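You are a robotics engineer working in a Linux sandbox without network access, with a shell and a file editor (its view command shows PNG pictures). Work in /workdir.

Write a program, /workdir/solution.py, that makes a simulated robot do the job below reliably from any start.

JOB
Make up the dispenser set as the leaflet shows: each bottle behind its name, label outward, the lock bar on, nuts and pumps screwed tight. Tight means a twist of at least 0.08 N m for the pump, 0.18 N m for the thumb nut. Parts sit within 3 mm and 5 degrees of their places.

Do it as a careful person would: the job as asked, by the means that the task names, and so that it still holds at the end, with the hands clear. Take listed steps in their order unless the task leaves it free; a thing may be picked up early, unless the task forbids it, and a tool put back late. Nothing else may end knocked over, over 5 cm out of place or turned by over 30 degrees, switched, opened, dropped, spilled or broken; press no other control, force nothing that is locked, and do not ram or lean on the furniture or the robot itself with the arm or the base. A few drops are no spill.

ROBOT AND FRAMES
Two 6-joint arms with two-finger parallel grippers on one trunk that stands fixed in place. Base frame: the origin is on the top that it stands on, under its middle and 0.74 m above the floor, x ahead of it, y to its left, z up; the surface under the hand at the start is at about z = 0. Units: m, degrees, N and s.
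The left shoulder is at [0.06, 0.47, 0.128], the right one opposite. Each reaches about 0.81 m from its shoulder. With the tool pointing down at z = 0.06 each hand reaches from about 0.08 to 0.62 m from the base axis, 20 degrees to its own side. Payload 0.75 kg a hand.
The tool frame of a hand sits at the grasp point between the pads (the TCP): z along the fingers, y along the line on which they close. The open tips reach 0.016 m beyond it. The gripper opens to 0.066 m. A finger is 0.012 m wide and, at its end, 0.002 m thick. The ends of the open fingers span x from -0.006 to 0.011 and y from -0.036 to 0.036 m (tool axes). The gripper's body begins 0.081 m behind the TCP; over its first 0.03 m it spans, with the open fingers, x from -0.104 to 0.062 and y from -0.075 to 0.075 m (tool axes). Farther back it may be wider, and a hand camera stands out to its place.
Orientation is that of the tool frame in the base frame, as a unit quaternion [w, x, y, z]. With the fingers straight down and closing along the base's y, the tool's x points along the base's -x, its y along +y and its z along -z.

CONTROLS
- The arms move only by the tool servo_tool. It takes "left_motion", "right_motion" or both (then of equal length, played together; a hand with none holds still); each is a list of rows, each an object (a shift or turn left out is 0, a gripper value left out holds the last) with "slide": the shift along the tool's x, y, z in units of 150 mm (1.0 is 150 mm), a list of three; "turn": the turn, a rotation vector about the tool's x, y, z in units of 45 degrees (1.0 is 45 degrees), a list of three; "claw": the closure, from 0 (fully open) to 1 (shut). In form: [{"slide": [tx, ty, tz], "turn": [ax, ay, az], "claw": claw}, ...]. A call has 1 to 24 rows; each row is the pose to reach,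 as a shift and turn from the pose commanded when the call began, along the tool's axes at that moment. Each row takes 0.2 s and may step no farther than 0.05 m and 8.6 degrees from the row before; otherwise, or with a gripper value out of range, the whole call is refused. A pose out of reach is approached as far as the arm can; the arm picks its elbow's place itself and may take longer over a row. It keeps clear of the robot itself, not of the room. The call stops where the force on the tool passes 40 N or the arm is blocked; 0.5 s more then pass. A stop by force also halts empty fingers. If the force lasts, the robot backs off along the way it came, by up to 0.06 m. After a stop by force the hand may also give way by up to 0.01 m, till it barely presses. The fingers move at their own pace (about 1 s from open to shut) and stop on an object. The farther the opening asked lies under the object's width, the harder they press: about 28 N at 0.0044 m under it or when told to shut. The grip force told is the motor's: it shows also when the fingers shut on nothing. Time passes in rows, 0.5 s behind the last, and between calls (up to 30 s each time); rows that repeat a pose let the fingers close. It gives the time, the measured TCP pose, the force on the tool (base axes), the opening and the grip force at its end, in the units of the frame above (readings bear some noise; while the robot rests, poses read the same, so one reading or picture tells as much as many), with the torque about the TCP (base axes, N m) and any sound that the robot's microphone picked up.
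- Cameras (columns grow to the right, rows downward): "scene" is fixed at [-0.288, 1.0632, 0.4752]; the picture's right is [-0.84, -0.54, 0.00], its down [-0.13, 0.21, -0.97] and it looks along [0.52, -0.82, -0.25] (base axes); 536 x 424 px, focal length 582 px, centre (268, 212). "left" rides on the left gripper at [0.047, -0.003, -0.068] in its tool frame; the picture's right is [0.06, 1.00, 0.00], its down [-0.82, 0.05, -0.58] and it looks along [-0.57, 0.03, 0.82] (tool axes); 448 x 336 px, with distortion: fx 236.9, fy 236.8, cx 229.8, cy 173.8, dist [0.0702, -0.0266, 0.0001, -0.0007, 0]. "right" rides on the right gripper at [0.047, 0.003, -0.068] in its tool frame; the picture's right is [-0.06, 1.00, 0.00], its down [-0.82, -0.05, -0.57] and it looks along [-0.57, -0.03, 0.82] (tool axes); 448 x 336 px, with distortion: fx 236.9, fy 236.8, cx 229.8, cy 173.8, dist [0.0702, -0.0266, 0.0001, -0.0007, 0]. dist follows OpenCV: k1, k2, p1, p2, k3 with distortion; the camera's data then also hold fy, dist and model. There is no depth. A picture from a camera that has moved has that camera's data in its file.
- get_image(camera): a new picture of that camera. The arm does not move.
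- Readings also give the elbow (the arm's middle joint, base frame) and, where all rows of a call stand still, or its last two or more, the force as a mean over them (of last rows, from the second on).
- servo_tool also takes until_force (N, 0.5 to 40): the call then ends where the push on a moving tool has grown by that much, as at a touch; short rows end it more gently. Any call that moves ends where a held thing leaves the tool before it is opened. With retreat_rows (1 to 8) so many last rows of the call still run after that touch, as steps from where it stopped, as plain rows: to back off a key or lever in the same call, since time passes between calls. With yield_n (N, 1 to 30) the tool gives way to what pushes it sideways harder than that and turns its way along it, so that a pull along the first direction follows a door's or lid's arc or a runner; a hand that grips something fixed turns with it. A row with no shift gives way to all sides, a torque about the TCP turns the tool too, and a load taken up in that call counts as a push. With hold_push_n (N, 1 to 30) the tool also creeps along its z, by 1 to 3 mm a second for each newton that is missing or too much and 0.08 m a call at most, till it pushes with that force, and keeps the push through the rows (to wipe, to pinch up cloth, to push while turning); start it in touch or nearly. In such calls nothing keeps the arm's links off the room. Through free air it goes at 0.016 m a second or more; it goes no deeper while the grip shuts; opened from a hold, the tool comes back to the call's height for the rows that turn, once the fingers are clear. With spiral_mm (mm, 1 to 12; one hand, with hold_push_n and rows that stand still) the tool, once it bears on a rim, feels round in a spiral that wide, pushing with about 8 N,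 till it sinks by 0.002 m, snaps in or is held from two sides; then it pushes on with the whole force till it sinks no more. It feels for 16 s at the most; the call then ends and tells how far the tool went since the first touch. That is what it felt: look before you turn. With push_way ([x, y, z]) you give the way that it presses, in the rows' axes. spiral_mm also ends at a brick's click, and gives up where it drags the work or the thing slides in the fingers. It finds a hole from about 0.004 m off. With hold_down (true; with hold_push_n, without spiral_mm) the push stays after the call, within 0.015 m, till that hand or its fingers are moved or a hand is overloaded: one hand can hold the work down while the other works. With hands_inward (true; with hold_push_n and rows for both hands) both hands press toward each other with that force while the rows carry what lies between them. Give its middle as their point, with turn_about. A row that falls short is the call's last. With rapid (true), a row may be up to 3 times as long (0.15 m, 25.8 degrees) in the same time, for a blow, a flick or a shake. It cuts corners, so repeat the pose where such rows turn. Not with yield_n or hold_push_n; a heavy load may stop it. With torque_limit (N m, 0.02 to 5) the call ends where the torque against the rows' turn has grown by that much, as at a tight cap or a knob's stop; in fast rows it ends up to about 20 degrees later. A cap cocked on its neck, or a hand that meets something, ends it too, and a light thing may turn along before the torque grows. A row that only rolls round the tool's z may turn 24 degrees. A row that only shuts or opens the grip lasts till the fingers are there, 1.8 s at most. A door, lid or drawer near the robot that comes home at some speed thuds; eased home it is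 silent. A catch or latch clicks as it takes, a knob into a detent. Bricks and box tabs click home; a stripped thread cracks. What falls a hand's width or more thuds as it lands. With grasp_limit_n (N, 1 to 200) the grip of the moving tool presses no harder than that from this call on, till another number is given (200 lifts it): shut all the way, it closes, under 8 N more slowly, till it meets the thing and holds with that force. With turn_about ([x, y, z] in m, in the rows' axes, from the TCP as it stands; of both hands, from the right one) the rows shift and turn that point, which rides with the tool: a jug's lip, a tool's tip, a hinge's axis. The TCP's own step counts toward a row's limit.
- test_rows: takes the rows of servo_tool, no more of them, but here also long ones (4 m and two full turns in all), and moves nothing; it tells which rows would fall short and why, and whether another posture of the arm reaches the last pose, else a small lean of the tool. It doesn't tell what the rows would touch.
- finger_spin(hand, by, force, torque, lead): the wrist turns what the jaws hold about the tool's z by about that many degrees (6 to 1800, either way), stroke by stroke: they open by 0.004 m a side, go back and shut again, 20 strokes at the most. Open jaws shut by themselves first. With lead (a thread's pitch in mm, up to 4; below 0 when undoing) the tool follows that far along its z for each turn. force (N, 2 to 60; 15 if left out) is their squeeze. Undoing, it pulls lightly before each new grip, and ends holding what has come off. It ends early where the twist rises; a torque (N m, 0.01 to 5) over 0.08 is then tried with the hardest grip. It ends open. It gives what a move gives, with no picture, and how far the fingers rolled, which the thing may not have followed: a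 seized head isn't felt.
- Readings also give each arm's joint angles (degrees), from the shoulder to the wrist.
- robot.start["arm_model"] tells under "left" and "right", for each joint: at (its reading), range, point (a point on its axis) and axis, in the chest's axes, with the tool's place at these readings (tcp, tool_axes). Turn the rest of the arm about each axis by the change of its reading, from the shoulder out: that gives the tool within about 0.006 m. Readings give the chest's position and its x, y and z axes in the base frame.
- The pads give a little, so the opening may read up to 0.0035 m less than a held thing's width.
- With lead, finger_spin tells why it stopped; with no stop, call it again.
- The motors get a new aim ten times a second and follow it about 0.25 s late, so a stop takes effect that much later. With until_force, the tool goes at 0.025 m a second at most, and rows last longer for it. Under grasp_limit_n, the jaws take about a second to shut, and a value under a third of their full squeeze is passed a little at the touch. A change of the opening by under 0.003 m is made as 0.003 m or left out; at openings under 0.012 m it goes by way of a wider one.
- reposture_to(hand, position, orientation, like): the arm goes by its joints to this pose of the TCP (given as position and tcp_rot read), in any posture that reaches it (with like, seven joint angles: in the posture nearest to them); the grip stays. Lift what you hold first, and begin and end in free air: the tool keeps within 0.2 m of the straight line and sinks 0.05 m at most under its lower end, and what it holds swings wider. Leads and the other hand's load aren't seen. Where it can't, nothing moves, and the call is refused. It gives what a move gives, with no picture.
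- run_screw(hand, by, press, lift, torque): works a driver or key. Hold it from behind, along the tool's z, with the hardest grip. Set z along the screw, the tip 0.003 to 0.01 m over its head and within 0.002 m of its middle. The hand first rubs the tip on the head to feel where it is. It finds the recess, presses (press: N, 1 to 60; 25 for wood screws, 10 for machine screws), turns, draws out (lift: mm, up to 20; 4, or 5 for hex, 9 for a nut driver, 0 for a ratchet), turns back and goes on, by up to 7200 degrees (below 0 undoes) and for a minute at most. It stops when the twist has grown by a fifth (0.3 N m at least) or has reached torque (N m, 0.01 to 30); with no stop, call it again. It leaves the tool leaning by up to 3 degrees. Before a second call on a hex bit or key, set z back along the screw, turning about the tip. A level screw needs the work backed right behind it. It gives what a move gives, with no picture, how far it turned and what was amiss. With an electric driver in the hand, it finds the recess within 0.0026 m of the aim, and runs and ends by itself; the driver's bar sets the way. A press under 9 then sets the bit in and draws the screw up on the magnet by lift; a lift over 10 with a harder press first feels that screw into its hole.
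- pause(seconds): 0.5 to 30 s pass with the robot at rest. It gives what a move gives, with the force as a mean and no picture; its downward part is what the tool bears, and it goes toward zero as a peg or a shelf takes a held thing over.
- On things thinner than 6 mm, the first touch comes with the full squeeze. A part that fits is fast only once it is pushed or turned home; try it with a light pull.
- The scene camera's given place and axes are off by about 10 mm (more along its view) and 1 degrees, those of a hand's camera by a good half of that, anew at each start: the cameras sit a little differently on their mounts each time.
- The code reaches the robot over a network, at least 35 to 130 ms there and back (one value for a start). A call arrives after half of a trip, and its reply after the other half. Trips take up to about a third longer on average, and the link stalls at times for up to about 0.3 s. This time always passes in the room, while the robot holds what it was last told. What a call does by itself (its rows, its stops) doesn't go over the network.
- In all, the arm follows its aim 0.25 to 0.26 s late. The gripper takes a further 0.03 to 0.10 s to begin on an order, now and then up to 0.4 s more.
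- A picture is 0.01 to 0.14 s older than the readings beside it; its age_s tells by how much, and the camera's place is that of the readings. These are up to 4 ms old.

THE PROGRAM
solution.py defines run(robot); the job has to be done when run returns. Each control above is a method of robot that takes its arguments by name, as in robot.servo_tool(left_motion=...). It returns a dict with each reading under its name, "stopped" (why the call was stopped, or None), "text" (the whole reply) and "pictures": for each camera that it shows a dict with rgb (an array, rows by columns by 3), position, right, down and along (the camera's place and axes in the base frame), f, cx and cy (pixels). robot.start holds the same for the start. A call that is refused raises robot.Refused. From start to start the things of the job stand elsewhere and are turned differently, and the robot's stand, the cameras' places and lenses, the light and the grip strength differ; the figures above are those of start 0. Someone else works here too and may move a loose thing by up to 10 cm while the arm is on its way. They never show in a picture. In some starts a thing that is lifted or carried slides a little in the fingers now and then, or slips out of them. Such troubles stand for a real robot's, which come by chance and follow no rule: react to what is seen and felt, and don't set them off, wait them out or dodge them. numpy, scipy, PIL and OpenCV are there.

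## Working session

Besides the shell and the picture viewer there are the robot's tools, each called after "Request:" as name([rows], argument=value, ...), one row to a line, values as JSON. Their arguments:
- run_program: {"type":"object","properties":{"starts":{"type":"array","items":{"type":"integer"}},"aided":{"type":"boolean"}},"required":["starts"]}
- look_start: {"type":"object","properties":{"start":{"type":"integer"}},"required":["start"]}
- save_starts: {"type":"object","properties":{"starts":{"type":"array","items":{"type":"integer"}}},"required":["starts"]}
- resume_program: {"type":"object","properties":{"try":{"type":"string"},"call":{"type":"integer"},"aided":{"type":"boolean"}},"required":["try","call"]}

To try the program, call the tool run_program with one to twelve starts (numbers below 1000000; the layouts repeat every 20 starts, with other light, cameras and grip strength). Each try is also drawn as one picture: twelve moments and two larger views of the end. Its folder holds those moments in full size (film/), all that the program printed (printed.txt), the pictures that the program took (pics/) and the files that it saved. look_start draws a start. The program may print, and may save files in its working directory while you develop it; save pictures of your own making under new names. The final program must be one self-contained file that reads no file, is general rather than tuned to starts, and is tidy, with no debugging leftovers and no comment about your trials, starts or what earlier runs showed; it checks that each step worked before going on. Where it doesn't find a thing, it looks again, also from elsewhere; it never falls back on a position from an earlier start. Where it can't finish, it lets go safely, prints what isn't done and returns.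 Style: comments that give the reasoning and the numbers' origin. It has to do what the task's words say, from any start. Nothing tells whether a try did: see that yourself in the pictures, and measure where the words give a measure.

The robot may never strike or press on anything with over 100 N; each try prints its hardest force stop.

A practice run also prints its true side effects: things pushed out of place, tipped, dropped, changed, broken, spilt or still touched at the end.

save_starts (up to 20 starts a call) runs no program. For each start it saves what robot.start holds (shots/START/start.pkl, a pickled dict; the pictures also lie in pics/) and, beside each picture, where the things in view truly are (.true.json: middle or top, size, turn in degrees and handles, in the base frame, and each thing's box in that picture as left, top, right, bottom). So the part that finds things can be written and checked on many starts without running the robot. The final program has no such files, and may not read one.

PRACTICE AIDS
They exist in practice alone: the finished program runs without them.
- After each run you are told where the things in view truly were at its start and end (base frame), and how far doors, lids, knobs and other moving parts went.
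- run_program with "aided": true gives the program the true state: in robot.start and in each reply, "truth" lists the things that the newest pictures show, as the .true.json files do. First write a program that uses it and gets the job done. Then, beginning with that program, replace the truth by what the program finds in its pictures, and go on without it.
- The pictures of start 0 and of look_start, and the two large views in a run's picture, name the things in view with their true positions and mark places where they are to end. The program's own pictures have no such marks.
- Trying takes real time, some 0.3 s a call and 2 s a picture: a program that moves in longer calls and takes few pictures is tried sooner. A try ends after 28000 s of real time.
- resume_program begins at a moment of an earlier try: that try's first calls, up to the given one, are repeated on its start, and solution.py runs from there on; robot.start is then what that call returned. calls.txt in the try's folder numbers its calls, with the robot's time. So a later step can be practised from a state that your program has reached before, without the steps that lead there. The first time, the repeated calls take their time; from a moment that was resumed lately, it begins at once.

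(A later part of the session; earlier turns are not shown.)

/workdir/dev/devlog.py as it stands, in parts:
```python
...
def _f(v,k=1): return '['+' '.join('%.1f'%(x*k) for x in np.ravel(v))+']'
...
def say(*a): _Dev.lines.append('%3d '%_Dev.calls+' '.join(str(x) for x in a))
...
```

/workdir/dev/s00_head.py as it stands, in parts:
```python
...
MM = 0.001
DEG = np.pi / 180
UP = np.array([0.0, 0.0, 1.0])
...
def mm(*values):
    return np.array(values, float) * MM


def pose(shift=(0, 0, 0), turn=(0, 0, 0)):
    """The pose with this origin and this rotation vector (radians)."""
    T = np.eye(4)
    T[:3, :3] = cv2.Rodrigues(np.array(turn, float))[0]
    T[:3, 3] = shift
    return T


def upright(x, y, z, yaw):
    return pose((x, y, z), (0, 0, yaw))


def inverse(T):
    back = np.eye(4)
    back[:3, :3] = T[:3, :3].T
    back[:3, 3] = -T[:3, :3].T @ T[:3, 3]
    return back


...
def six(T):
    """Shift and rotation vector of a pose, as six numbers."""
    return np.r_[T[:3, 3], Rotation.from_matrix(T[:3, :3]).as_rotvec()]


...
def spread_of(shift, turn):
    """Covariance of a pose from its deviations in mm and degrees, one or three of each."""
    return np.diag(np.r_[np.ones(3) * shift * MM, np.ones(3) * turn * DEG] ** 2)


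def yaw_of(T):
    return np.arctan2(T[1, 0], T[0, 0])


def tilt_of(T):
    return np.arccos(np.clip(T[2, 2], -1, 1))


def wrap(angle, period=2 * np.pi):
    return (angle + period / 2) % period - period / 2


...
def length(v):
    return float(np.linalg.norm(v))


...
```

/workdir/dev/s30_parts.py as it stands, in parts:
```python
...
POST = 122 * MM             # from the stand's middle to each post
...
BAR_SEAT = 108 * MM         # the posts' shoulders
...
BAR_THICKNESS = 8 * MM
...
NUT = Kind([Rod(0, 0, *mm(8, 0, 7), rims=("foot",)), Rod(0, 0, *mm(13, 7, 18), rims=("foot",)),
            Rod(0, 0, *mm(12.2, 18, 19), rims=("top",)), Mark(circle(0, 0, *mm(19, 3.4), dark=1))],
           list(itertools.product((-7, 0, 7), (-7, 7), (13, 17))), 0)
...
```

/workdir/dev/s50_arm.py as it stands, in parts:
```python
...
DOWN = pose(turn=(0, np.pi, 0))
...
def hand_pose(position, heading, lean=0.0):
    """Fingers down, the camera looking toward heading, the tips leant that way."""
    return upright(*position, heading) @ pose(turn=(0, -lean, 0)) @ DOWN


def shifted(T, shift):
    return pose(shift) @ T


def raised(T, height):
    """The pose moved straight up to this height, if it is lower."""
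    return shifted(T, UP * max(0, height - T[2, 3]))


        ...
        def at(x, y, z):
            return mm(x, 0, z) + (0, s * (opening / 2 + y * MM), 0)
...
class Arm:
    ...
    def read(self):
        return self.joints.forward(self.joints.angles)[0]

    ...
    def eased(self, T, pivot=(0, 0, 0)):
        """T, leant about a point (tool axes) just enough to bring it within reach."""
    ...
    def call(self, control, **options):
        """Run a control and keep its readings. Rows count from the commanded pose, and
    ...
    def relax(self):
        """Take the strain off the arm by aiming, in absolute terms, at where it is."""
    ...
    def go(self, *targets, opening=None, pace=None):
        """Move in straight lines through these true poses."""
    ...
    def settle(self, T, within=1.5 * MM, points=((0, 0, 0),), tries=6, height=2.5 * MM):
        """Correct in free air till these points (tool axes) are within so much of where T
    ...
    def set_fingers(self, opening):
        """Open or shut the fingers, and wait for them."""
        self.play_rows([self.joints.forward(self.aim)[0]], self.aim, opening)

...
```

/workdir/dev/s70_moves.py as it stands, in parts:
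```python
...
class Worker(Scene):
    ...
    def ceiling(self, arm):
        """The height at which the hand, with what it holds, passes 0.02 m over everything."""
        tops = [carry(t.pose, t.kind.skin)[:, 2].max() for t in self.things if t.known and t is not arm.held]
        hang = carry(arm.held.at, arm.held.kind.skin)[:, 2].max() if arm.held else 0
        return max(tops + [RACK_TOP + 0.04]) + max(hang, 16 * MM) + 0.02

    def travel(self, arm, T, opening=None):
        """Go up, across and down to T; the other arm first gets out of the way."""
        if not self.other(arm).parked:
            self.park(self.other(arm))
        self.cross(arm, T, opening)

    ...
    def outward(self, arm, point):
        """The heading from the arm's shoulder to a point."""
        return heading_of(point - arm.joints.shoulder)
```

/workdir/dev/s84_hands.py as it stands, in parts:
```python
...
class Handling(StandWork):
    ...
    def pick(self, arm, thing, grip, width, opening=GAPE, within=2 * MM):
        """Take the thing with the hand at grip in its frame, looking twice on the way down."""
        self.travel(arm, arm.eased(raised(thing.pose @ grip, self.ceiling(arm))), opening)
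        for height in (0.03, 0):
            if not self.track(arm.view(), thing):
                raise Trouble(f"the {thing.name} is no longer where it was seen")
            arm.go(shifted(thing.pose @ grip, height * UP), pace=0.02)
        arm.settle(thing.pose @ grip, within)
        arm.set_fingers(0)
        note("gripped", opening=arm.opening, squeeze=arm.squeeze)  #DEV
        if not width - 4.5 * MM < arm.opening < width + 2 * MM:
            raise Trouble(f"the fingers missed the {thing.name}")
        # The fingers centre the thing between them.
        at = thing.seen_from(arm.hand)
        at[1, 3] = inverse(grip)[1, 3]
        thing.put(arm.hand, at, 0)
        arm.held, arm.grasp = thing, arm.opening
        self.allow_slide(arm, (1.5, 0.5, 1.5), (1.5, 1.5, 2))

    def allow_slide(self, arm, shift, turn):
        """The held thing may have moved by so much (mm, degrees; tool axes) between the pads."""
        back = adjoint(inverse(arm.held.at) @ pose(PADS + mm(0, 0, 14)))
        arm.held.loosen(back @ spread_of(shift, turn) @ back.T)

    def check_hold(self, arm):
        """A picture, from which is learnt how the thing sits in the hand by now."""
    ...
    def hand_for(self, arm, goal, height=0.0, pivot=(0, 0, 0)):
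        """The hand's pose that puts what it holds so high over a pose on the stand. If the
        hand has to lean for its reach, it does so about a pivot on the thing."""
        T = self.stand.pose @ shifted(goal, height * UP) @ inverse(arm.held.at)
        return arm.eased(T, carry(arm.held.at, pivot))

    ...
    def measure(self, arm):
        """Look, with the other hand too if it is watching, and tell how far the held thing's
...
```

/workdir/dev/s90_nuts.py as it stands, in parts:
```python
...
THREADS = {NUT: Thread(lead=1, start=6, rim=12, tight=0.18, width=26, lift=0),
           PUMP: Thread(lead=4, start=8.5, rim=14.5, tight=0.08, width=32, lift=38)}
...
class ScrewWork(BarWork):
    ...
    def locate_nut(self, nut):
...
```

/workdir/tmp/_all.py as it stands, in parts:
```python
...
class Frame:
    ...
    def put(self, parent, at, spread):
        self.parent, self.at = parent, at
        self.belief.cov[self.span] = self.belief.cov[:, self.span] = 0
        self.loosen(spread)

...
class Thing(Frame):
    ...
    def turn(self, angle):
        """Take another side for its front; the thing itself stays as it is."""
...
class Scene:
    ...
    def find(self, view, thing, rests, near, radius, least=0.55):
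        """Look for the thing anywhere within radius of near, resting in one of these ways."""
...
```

```bash
cd /workdir; d=runs/040_start3; sed -n '/^216/,$p' $d/dev.txt | grep -v "hold \|reposture\|measure" | head -42 | cut -c1-200; python3 - <<'E'
import cv2,glob,numpy as np
d='runs/040_start3'
vs=sorted(glob.glob(d+'/v*.jpg'))[-9:]
ims=[cv2.imread(v)[0:560,200:700] for v in vs]
for im,v in zip(ims,vs): cv2.putText(im,v[-7:-4],(4,30),0,1,(0,255,255),2)
while len(ims)%5: ims.append(ims[0]*0)
cv2.imwrite('tmp/m.png',cv2.resize(np.vstack([np.hstack(ims[i:i+5]) for i in range(0,len(ims),5)]),None,fx=.7,fy=.7,interpolation=cv2.INTER_AREA))
E
```

```text
216 gripped {'opening': 0.025, 'squeeze': 21.2}
217 l go [333.5 292.0 57.6] hd -34 lean 0 off [-1.8 0.8 -1.9] [0.1 0.2 -0.0] F [-2.1 1.2 -3.6] lag [-0.2 -1.0 -1.3 0.0 0.3 -0.1] mv [0.0 -3.5 -1.9 0.1 5.7 -0.0] 
218    l OK  thumb nut r0.80 m0.85 n72 c0.00 s1 in hand [0.7 0.2 -21.4 -0.4 0.7 0.4]
219 l go [331.1 14.5 177.7] hd -80 lean 1 off [1.5 2.3 -10.1] [0.7 0.4 0.1] F [-7.1 11.4 -4.3] lag [0.3 0.0 -2.5 0.0 1.2 -0.3] mv [26.1 35.0 -77.0 -0.3 41.9 -19.6] 
220    l OK  thumb nut r0.85 m0.90 n72 c0.00 s0 in hand [0.6 0.1 -21.3 -0.4 0.7 0.4]
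220    l OK  stand r0.61 m0.62 n264 c0.00 s4 [211.5 -7.3 -0.8] yaw -170.0 tilt 0.7
220    l OK  lock bar r0.75 m0.77 n173 c0.00 s3 [211.9 -9.0 107.1] yaw -169.8 tilt 0.7
221 l go [331.3 14.1 164.6] hd -80 lean 1 off [1.7 1.9 -8.6] [0.7 0.5 0.2] F [1.3 -2.2 2.1] lag [0.3 -0.4 -0.8 0.1 0.4 0.4] mv [0.0 0.7 1.3 0.3 -1.5 0.0] 
222    l OK  thumb nut r0.85 m0.89 n72 c0.00 s0 in hand [0.6 0.1 -21.4 -0.4 0.7 0.4]
222    l OK  stand r0.65 m0.66 n264 c0.00 s2 [212.0 -7.4 0.0] yaw -169.8 tilt 0.5
222    l OK  lock bar r0.80 m0.83 n142 c0.00 s2 [212.0 -8.3 107.8] yaw -169.7 tilt 0.4
223 l go [331.4 14.0 158.6] hd -80 lean 1 off [0.9 0.3 -2.4] [-0.0 0.2 0.2] F [0.0 1.6 -0.9] lag [0.2 -0.8 -1.0 -0.0 0.2 -0.1] mv [0.1 -0.1 0.1 0.3 -0.5 0.1] 
224 l go [331.4 14.1 141.6] hd -80 lean 1 off [2.0 -0.1 9.3] [-0.8 -0.4 0.1] F [3.6 -5.7 11.2] lag [0.4 -0.3 1.0 -0.3 -0.5 -0.2] mv [-0.0 -0.9 2.7 -0.1 -2.7 -0.1] 
225    l OK  thumb nut r0.82 m0.87 n72 c0.00 s0 in hand [-0.1 0.2 -20.8 -0.7 3.2 0.5]
225    l OK  stand r0.56 m0.57 n214 c0.00 s3 [211.7 -7.7 -0.2] yaw -170.1 tilt 0.1
225    l OK  lock bar r0.76 m0.78 n138 c0.00 s2 [211.5 -8.5 107.5] yaw -169.8 tilt 0.1
227    l OK  thumb nut r0.52 m0.59 n80 c0.00 s14 in hand [-2.8 0.2 -17.1 -1.7 24.0 0.9]
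227    l OK  stand r0.60 m0.61 n157 c0.00 s1 [211.9 -7.1 -0.2] yaw -169.9 tilt 0.4
227    l OK  lock bar r0.78 m0.80 n153 c0.00 s3 [211.8 -8.6 107.6] yaw -169.5 tilt 0.4
229 l go [333.5 10.0 157.9] hd -80 lean 2 off [-0.8 1.5 -8.8] [1.0 0.5 -0.0] F [-6.2 9.3 -4.0] lag [0.0 -0.4 -1.7 0.0 0.5 -0.2] mv [0.0 0.8 -2.0 -0.1 2.3 -0.0] 
230 l go [330.3 17.4 160.0] hd -81 lean 24 off [-1.7 0.2 -12.6] [1.2 0.8 -0.4] F [4.9 -7.7 0.9] lag [-0.2 -1.8 -0.4 -0.1 0.0 -0.0] mv [-3.0 -17.7 32.5 9.5 -34.3 -7.2] 
231    l OK  thumb nut r0.82 m0.86 n79 c0.00 s1 in hand [-4.5 0.1 -15.0 -1.5 29.5 0.7]
231    l OK  stand r0.59 m0.62 n93 c0.00 s3 [212.0 -9.3 -1.1] yaw -169.7 tilt 0.2
231    l OK  lock bar r0.68 m0.70 n178 c0.00 s5 [211.4 -8.6 107.6] yaw -169.4 tilt 0.3
232 l go [330.6 16.5 152.6] hd -81 lean 29 off [-1.2 1.3 -7.3] [1.1 0.3 -0.2] F [3.4 -3.9 2.7] lag [-0.2 -1.3 -0.2 0.5 -0.3 -0.6] mv [-0.8 -3.1 6.8 4.0 -9.0 -3.4] 
233 l go [330.6 16.5 152.6] hd -81 lean 29 off [-1.3 0.5 -5.9] [0.7 0.5 -0.2] F [-1.5 1.2 -3.1] lag [-0.2 -1.6 -1.0 0.3 -0.4 -0.4] mv [-0.1 -0.1 -0.0 0.5 -0.1 -0.2] 
234 l go [330.6 16.5 152.6] hd -81 lean 29 off [0.1 0.4 -5.3] [0.7 0.2 -0.1] F [0.1 -1.0 -3.7] lag [-0.2 -1.9 -1.0 0.4 -0.4 0.1] mv [-0.0 -0.0 -0.1 -0.4 -0.2 0.1] 
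235 l go [330.6 16.5 152.6] hd -81 lean 29 off [-0.4 -1.2 -2.4] [-0.1 0.3 -0.0] F [2.3 -3.4 -2.5] lag [-0.1 -2.0 -0.8 -0.0 -0.1 -0.1] mv [-0.0 -0.2 -0.0 0.8 -0.3 -0.3] 
236 l go [330.6 16.6 135.6] hd -81 lean 29 off [0.6 -2.9 8.7] [-1.3 -0.8 -0.0] F [2.1 -4.3 7.1] lag [-0.2 -0.3 -0.0 -0.1 0.4 -0.2] mv [0.1 -0.2 1.9 0.4 -3.3 -0.9] 
237    l OK  thumb nut r0.79 m0.83 n82 c0.00 s2 in hand [-5.4 0.0 -13.6 -1.4 38.3 0.8]
237    l OK  stand r0.56 m0.59 n80 c0.00 s1 [212.1 -8.6 -0.7] yaw -169.6 tilt 0.2
237    l OK  lock bar r0.66 m0.68 n190 c0.00 s2 [212.0 -8.6 108.1] yaw -169.2 tilt 0.1
239    l OK  thumb nut r0.45 m0.48 n82 c0.00 s8 in hand [-13.4 0.4 -14.5 -1.1 37.0 0.3]
239    l OK  stand r0.62 m0.66 n70 c0.00 s2 [211.7 -8.9 -0.8] yaw -169.6 tilt 0.2
239    l OK  lock bar r0.77 m0.80 n165 c0.00 s4 [211.8 -9.0 108.4] yaw -169.3 tilt 0.1
242 CALL test_rows {} t None every row is in reach
243 CALL test_rows {} t None every row is in reach
243 range {'low': -168.0, 'high': 168.0}
245    l OK  stand r0.75 m0.79 n80 c0.00 s2 [210.8 -7.9 1.5] yaw -170.1 tilt 0.4
245    l OK  lock bar r0.84 m0.90 n83 c0.00 s6 [213.2 -8.1 111.7] yaw -169.8 tilt 0.9
245    l BAD thumb nut r0.18 m0.19 n103 c0.00 s2 [333.4 14.2 123.5] yaw -80.3 tilt 1.3
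245 unreachable {'T': '[332.1 12.9 145.1] yaw -59.5 tilt 0.0'}
```

View /workdir/tmp/m.png

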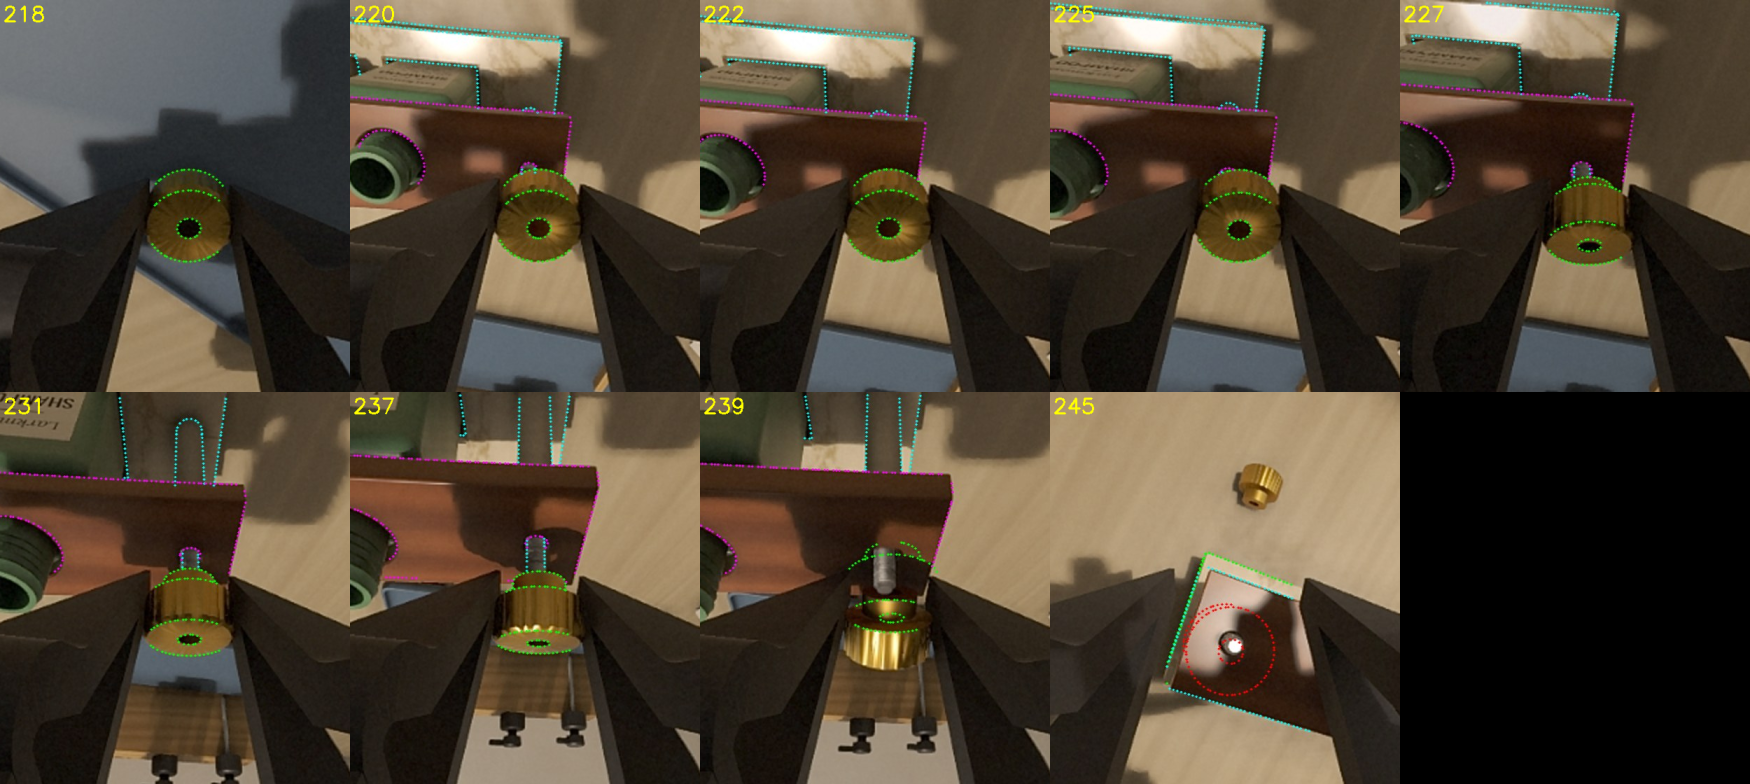

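```bash
cd /workdir; python3 - <<'E'
s=open('dev/s84_hands.py').read()
s=s.replace('''        # The fingers centre the thing between them.
''','''        thing.home = thing.pose
        # The fingers centre the thing between them.
''')
s=s.replace('''    def allow_slide(''','''    def put_back(self, arm, opening):
        """Stand the held thing where it was taken from, and let go."""
        thing = arm.held
        T = thing.home @ inverse(thing.at)
        self.travel(arm, shifted(T, 0.025 * UP))
        arm.settle(shifted(T, 0.012 * UP), 3 * MM)
        arm.go(shifted(T, -3 * MM * UP), pace=0.003)
        arm.relax()
        arm.set_fingers(opening)
        thing.put(None, thing.home, spread_of((4, 4, 1), (0.5, 0.5, 4)))
        arm.held = None
        arm.go(arm.eased(raised(arm.pose, self.ceiling(arm))), pace=0.02)

    def allow_slide(''')
open('dev/s84_hands.py','w').write(s)
E
cat > dev/e14.py <<'E'
def resume(job):
    job.bar.put(job.stand,job.bar.goal,spread_of((.4,.4,.2),(.1,.05,.15)))
    for b in job.bottles: b.put(job.stand,b.goal,spread_of((.5,.5,.2),(.3,.3,1)))
    arm=job.left; nut=job.nuts[0]; th=THREADS[NUT]
    job.locate_nut(nut); home=None
    across = wrap(yaw_of(job.stand.pose), np.pi) - 90 * DEG
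    nut.goal = upright(-POST, 0, BAR_SEAT + BAR_THICKNESS, across - yaw_of(job.stand.pose))
    def hand(): return _f((six(DOWN@nut.at)/[MM,MM,MM,DEG,DEG,DEG])[[0,2,4]])
    for tips,push in CFG:
        if nut.parent is None: nut.turn(job.outward(arm, nut.middle) - yaw_of(nut.pose))
        job.pick(arm,nut,hand_pose(mm(0,0,16+tips),0),26*MM,42*MM,1.2*MM)
        home=nut.home=nut.home if home is None else home
        arm.go(shifted(arm.pose,0.02*UP),pace=0.004); job.check_hold(arm)
        if arm.pose[1,3]>0.15: job.travel(arm,job.hand_for(arm,nut.goal,0.04)); job.measure(arm)
        arm.go(job.hand_for(arm, nut.goal, th.rim + 15 * MM), pace=0.005); job.measure(arm); h0=hand()
        arm.settle(job.hand_for(arm, nut.goal, th.rim + 7 * MM), 1 * MM, [nut.at[:3, 3]], 4)
        arm.go(job.hand_for(arm, nut.goal, th.rim -1 * MM), pace=0.002)
        o1=off=job.measure(arm)[0]; h1=hand()
        r=arm.call("servo_tool", left_motion=[{}] * 4, hold_push_n=push, spiral_mm=3)
        off=job.measure(arm)[0]; job.measure(arm); off=job.measure(arm)[0]
        ok=off[2]<9*MM and length(off[:2])<4*MM and tilt_of(nut.pose)<6*DEG
        say('TRIAL',tips,push,ok,h0,'land',_f(o1,1000),h1,'end',_f(off,1000),hand(),r['left_wrist_force'],r['text'][r['text'].find('first touch'):][:40])
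        if ok:
            arm.relax(); arm.set_fingers(42*MM); nut.put(job.stand,shifted(nut.goal,6*MM*UP),spread_of((1,1,.5),.5)); arm.held=None
        else:
            arm.relax(); arm.go(shifted(arm.pose,0.02*UP),pace=0.004); job.check_hold(arm); job.put_back(arm,42*MM)
CFG=[(10,2),(10,2),(10,2),(13,2),(13,2),(6,2),(6,2),(3,2),(3,2)]
E
python3 build.py dev/e14.py 023_start3 203 2>&1 | tail -1
```

```text
1978 lines
```

Request:
resume_program(try="023_start3", call=203)

```text
start 3: the program crashed; ended at 443 s after 105 calls; force stops 0; side effects: none; picture: runs/041_start3/film.png
truly, at the start (base frame, m): dispenser stand middle [0.352, 0.051, 0.064], turned -176.0 degrees; shampoo bottle middle [0.349, 0.391, 0.068], turned -72.0 degrees; conditioner bottle middle [0.444, 0.422, 0.068], turned -72.0 degrees; body wash bottle middle [0.254, 0.36, 0.068], turned -72.0 degrees; lock bar middle [0.386, -0.247, 0.024], turned -1.0 degrees; pump middle [0.292, -0.335, 0.074], turned -91.0 degrees; pump middle [0.377, -0.337, 0.074], turned -91.0 degrees; pump middle [0.454, -0.315, 0.074], turned -114.0 degrees; thumb nut middle [0.328, 0.295, 0.016], turned 18.0 degrees; thumb nut middle [0.423, 0.326, 0.016], turned 18.0 degrees; blue pump tray middle [0.385, -0.292, 0.047], turned -91.0 degrees; blue bottle tray middle [0.36, 0.358, 0.007], turned -72.0 degrees; dispenser leaflet middle [0.685, 0.013, 0.133], turned -99.0 degrees
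truly, at the end (base frame, m): dispenser stand middle [0.208, -0.004, 0.064], turned -169.0 degrees; shampoo bottle middle [0.273, 0.009, 0.074], turned -170.0 degrees; conditioner bottle middle [0.208, -0.004, 0.074], turned -168.0 degrees; body wash bottle middle [0.144, -0.017, 0.074], turned -168.0 degrees; lock bar middle [0.208, -0.005, 0.112], turned 11.0 degrees; pump middle [0.292, -0.335, 0.074], turned -91.0 degrees; pump middle [0.377, -0.337, 0.074], turned -91.0 degrees; pump middle [0.454, -0.315, 0.074], turned -114.0 degrees; thumb nut middle [0.328, 0.295, 0.016], turned 18.0 degrees; thumb nut middle [0.495, 0.151, 0.01], turned -126.0 degrees; blue pump tray middle [0.385, -0.292, 0.047], turned -91.0 degrees; blue bottle tray middle [0.36, 0.358, 0.007], turned -72.0 degrees; dispenser leaflet middle [0.685, 0.013, 0.133], turned -99.0 degrees
Traceback (most recent call last):
  File "solution.py", line 1968, in run
    try: _run(_Recorder(robot))
         ~~~~^^^^^^^^^^^^^^^^^^
  File "solution.py", line 1908, in run
    resume(job)
    ~~~~~~^^^^^
  File "solution.py", line 1897, in resume
    arm.relax(); arm.go(shifted(arm.pose,0.02*UP),pace=0.004); job.check_hold(arm); job.put_back(arm,42*MM)
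                                                                                    ~~~~~~~~~~~~^^^^^^^^^^^
  File "solution.py", line 1447, in put_back
    self.travel(arm, shifted(T, 0.025 * UP))
    ~~~~~~~~~~~^^^^^^^^^^^^^^^^^^^^^^^^^^^^^
  File "solution.py", line 1208, in travel
    self.cross(arm, T, opening)
    ~~~~~~~~~~^^^^^^^^^^^^^^^^^
  File "solution.py", line 1214, in cross
    arm.go(*ends, T, opening=opening)
    ~~~~~~^^^^^^^^^^^^^^^^^^^^^^^^^^^
  File "solution.py", line 949, in go
    raise Trouble(f"the {self.side} arm was stopped: {reply['halted'][:80]}")
<run_path>.Trouble: the left arm was stopped: stopped in row 8 (left hand): the held thing left the tool; the commanded pose i
```

```bash
cd /workdir; d=$(ls -d runs/* | tail -1); grep "TRIAL\|Trouble\|Error\|^... real" $d/dev.txt | head -120 | cut -c1-230
```

```text
229 TRIAL 10 2 True [0.1 -25.0 0.0] land [0.7 0.3 14.0] [0.1 -25.0 0.5] end [1.6 -2.3 8.5] [-0.0 -25.1 -0.2] [1.6, -2.3, 2.2] first touch: [-0.001, 0.0018, -0.0058]
255 TRIAL 10 2 True [-1.5 -24.9 -0.6] land [-0.5 2.1 14.9] [-1.5 -24.9 -0.6] end [1.5 -1.9 8.3] [-1.5 -25.0 -0.3] [-0.8, 1.7, -1.2] first touch: [-0.0032, 0.0037, -0.0062]
281 TRIAL 10 2 True [0.4 -25.8 -0.4] land [-1.4 1.1 14.4] [0.4 -25.8 -0.3] end [1.7 -2.2 8.5] [0.5 -25.7 -0.4] [-0.7, 1.4, -0.4] first touch: [-0.004, 0.0028, -0.0061]
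304 TRIAL 13 2 False [-1.6 -28.3 -0.3] land [-1.5 -0.4 14.5] [-1.5 -28.3 -0.3] end [-0.9 -2.1 14.6] [-4.1 -28.0 8.3] [-5.5, 9.3, -3.1] first touch: [-0.0003, -0.0008, -0.0008]
    raise Trouble(f"the {self.side} arm was stopped: {reply['halted'][:80]}")
<run_path>.Trouble: the left arm was stopped: stopped in row 8 (left hand): the held thing left the tool; the commanded pose i
308 real 107 cpu 8
```

```bash
cd /workdir && ls dev tmp runs | head -150 && wc -l dev/s*.py && cat build.py
```

```text
dev:
bundle.py
dbg.py
devlog.py
e1.py
e10.py
e11.py
e12.py
e13.py
e14.py
e2.py
e3.py
e4.py
e5.py
e6.py
e7.py
e8.py
e9.py
geo.py
kin0.py
p2.py
p3.py
p4.py
p5.py
p6.py
probe_lib.py
s00_head.py
s10_shapes.py
s20_view.py
s30_parts.py
s40_belief.py
s50_arm.py
s60_scene.py
s70_moves.py
s80_stand.py
s84_hands.py
s86_bottles.py
s88_bar.py
s90_nuts.py
t1.py
t2.py

runs:
002_start9
003_start10
003_start14
003_start28
003_start29
003_start3
003_start8
004_start10
005_start16
006_start9
007_start1
007_start13
007_start16
008_start9
009_start19
010_start17
010_start19
010_start4
010_start9
011_start19
011_start9
012_start19
012_start9
013_start9
014_start9
015_start9
016_start9
017_start1
017_start19
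017_start9
018_start9
019_start9
020_start9
021_start9
022_start9
023_start1
023_start3
023_start9
024_start9
025_start9
026_start9
027_start9
028_start9
029_start9
030_start9
031_start9
032_start9
033_start9
034_start9
035_start9
036_start9
037_start9
038_start9
039_start9
040_start3
041_start3

tmp:
_all.py
a.png
a1.py
a2.py
a3.py
a4.py
a5.py
c.png
cal_items.pkl
crop.py
f1.py
f2.py
f3.py
f4.py
f5.py
f6.py
f7.py
f8.py
g1.py
g2.py
g3.py
g4.py
h1.py
h2.py
i1.py
i2.py
lay.py
m.png
mont.py
noz.py
nutfit.py
r1.py
replay
replay_state
s50_arm_jointspace.py
sheet.py
sheet_left.png
sheet_right.png
sheet_scene.png
show.py
views.py
vm.py
   91 dev/s00_head.py
  181 dev/s10_shapes.py
  212 dev/s20_view.py
   79 dev/s30_parts.py
  106 dev/s40_belief.py
  350 dev/s50_arm.py
  165 dev/s60_scene.py
   53 dev/s70_moves.py
  152 dev/s80_stand.py
  181 dev/s84_hands.py
   80 dev/s86_bottles.py
   33 dev/s88_bar.py
  188 dev/s90_nuts.py
 1871 total
"""python3 build.py [final] [extra.py] [RUN CALL]: joins dev/sNN_*.py into solution.py.
With RUN and CALL the job's state at that call is embedded; extra.py then defines resume(job)."""
import glob,sys,re,os,io,pickle,base64,zlib
src=''.join(open(f).read() for f in sorted(glob.glob('/workdir/dev/s[0-9][0-9]_*.py')))
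if 'final' in sys.argv:
    src=''.join(l for l in src.splitlines(True) if not l.rstrip().endswith('#DEV'))
else:
    src+=''.join(open(a).read() for a in sys.argv[1:] if a.endswith('.py'))
    rest=[a for a in sys.argv[1:] if not a.endswith('.py')]
    if rest:
        import replay
        d,n=os.path.abspath('runs/'+rest[0]),int(rest[1]); cache=f'{d}/state{n}.bin'
        if not os.path.exists(cache): open(cache,'wb').write(replay.state_at(d,n))
        src+='''
_STATE=%r
def run(robot):
    import io,base64,zlib
    class U(pickle.Unpickler):
        def persistent_load(s,n): return robot if n=='robot' else None if n=='none' else globals().get(n) or globals()['Job']
    job=U(io.BytesIO(zlib.decompress(base64.b64decode(_STATE)))).load(); _Dev.scene=job; _Dev.calls=%d
    job.__class__=[c for c in globals().values() if isinstance(c,type) and issubclass(c,Scene)][-1]
    for a in job.arms: a.take(robot.start)
    resume(job)
'''%(base64.b64encode(zlib.compress(open(cache,'rb').read())).decode(),n)
    src+=open('/workdir/dev/devlog.py').read()
compile(src,'solution.py','exec'); open('/workdir/solution.py','w').write(src); print(len(src.splitlines()),'lines')
```

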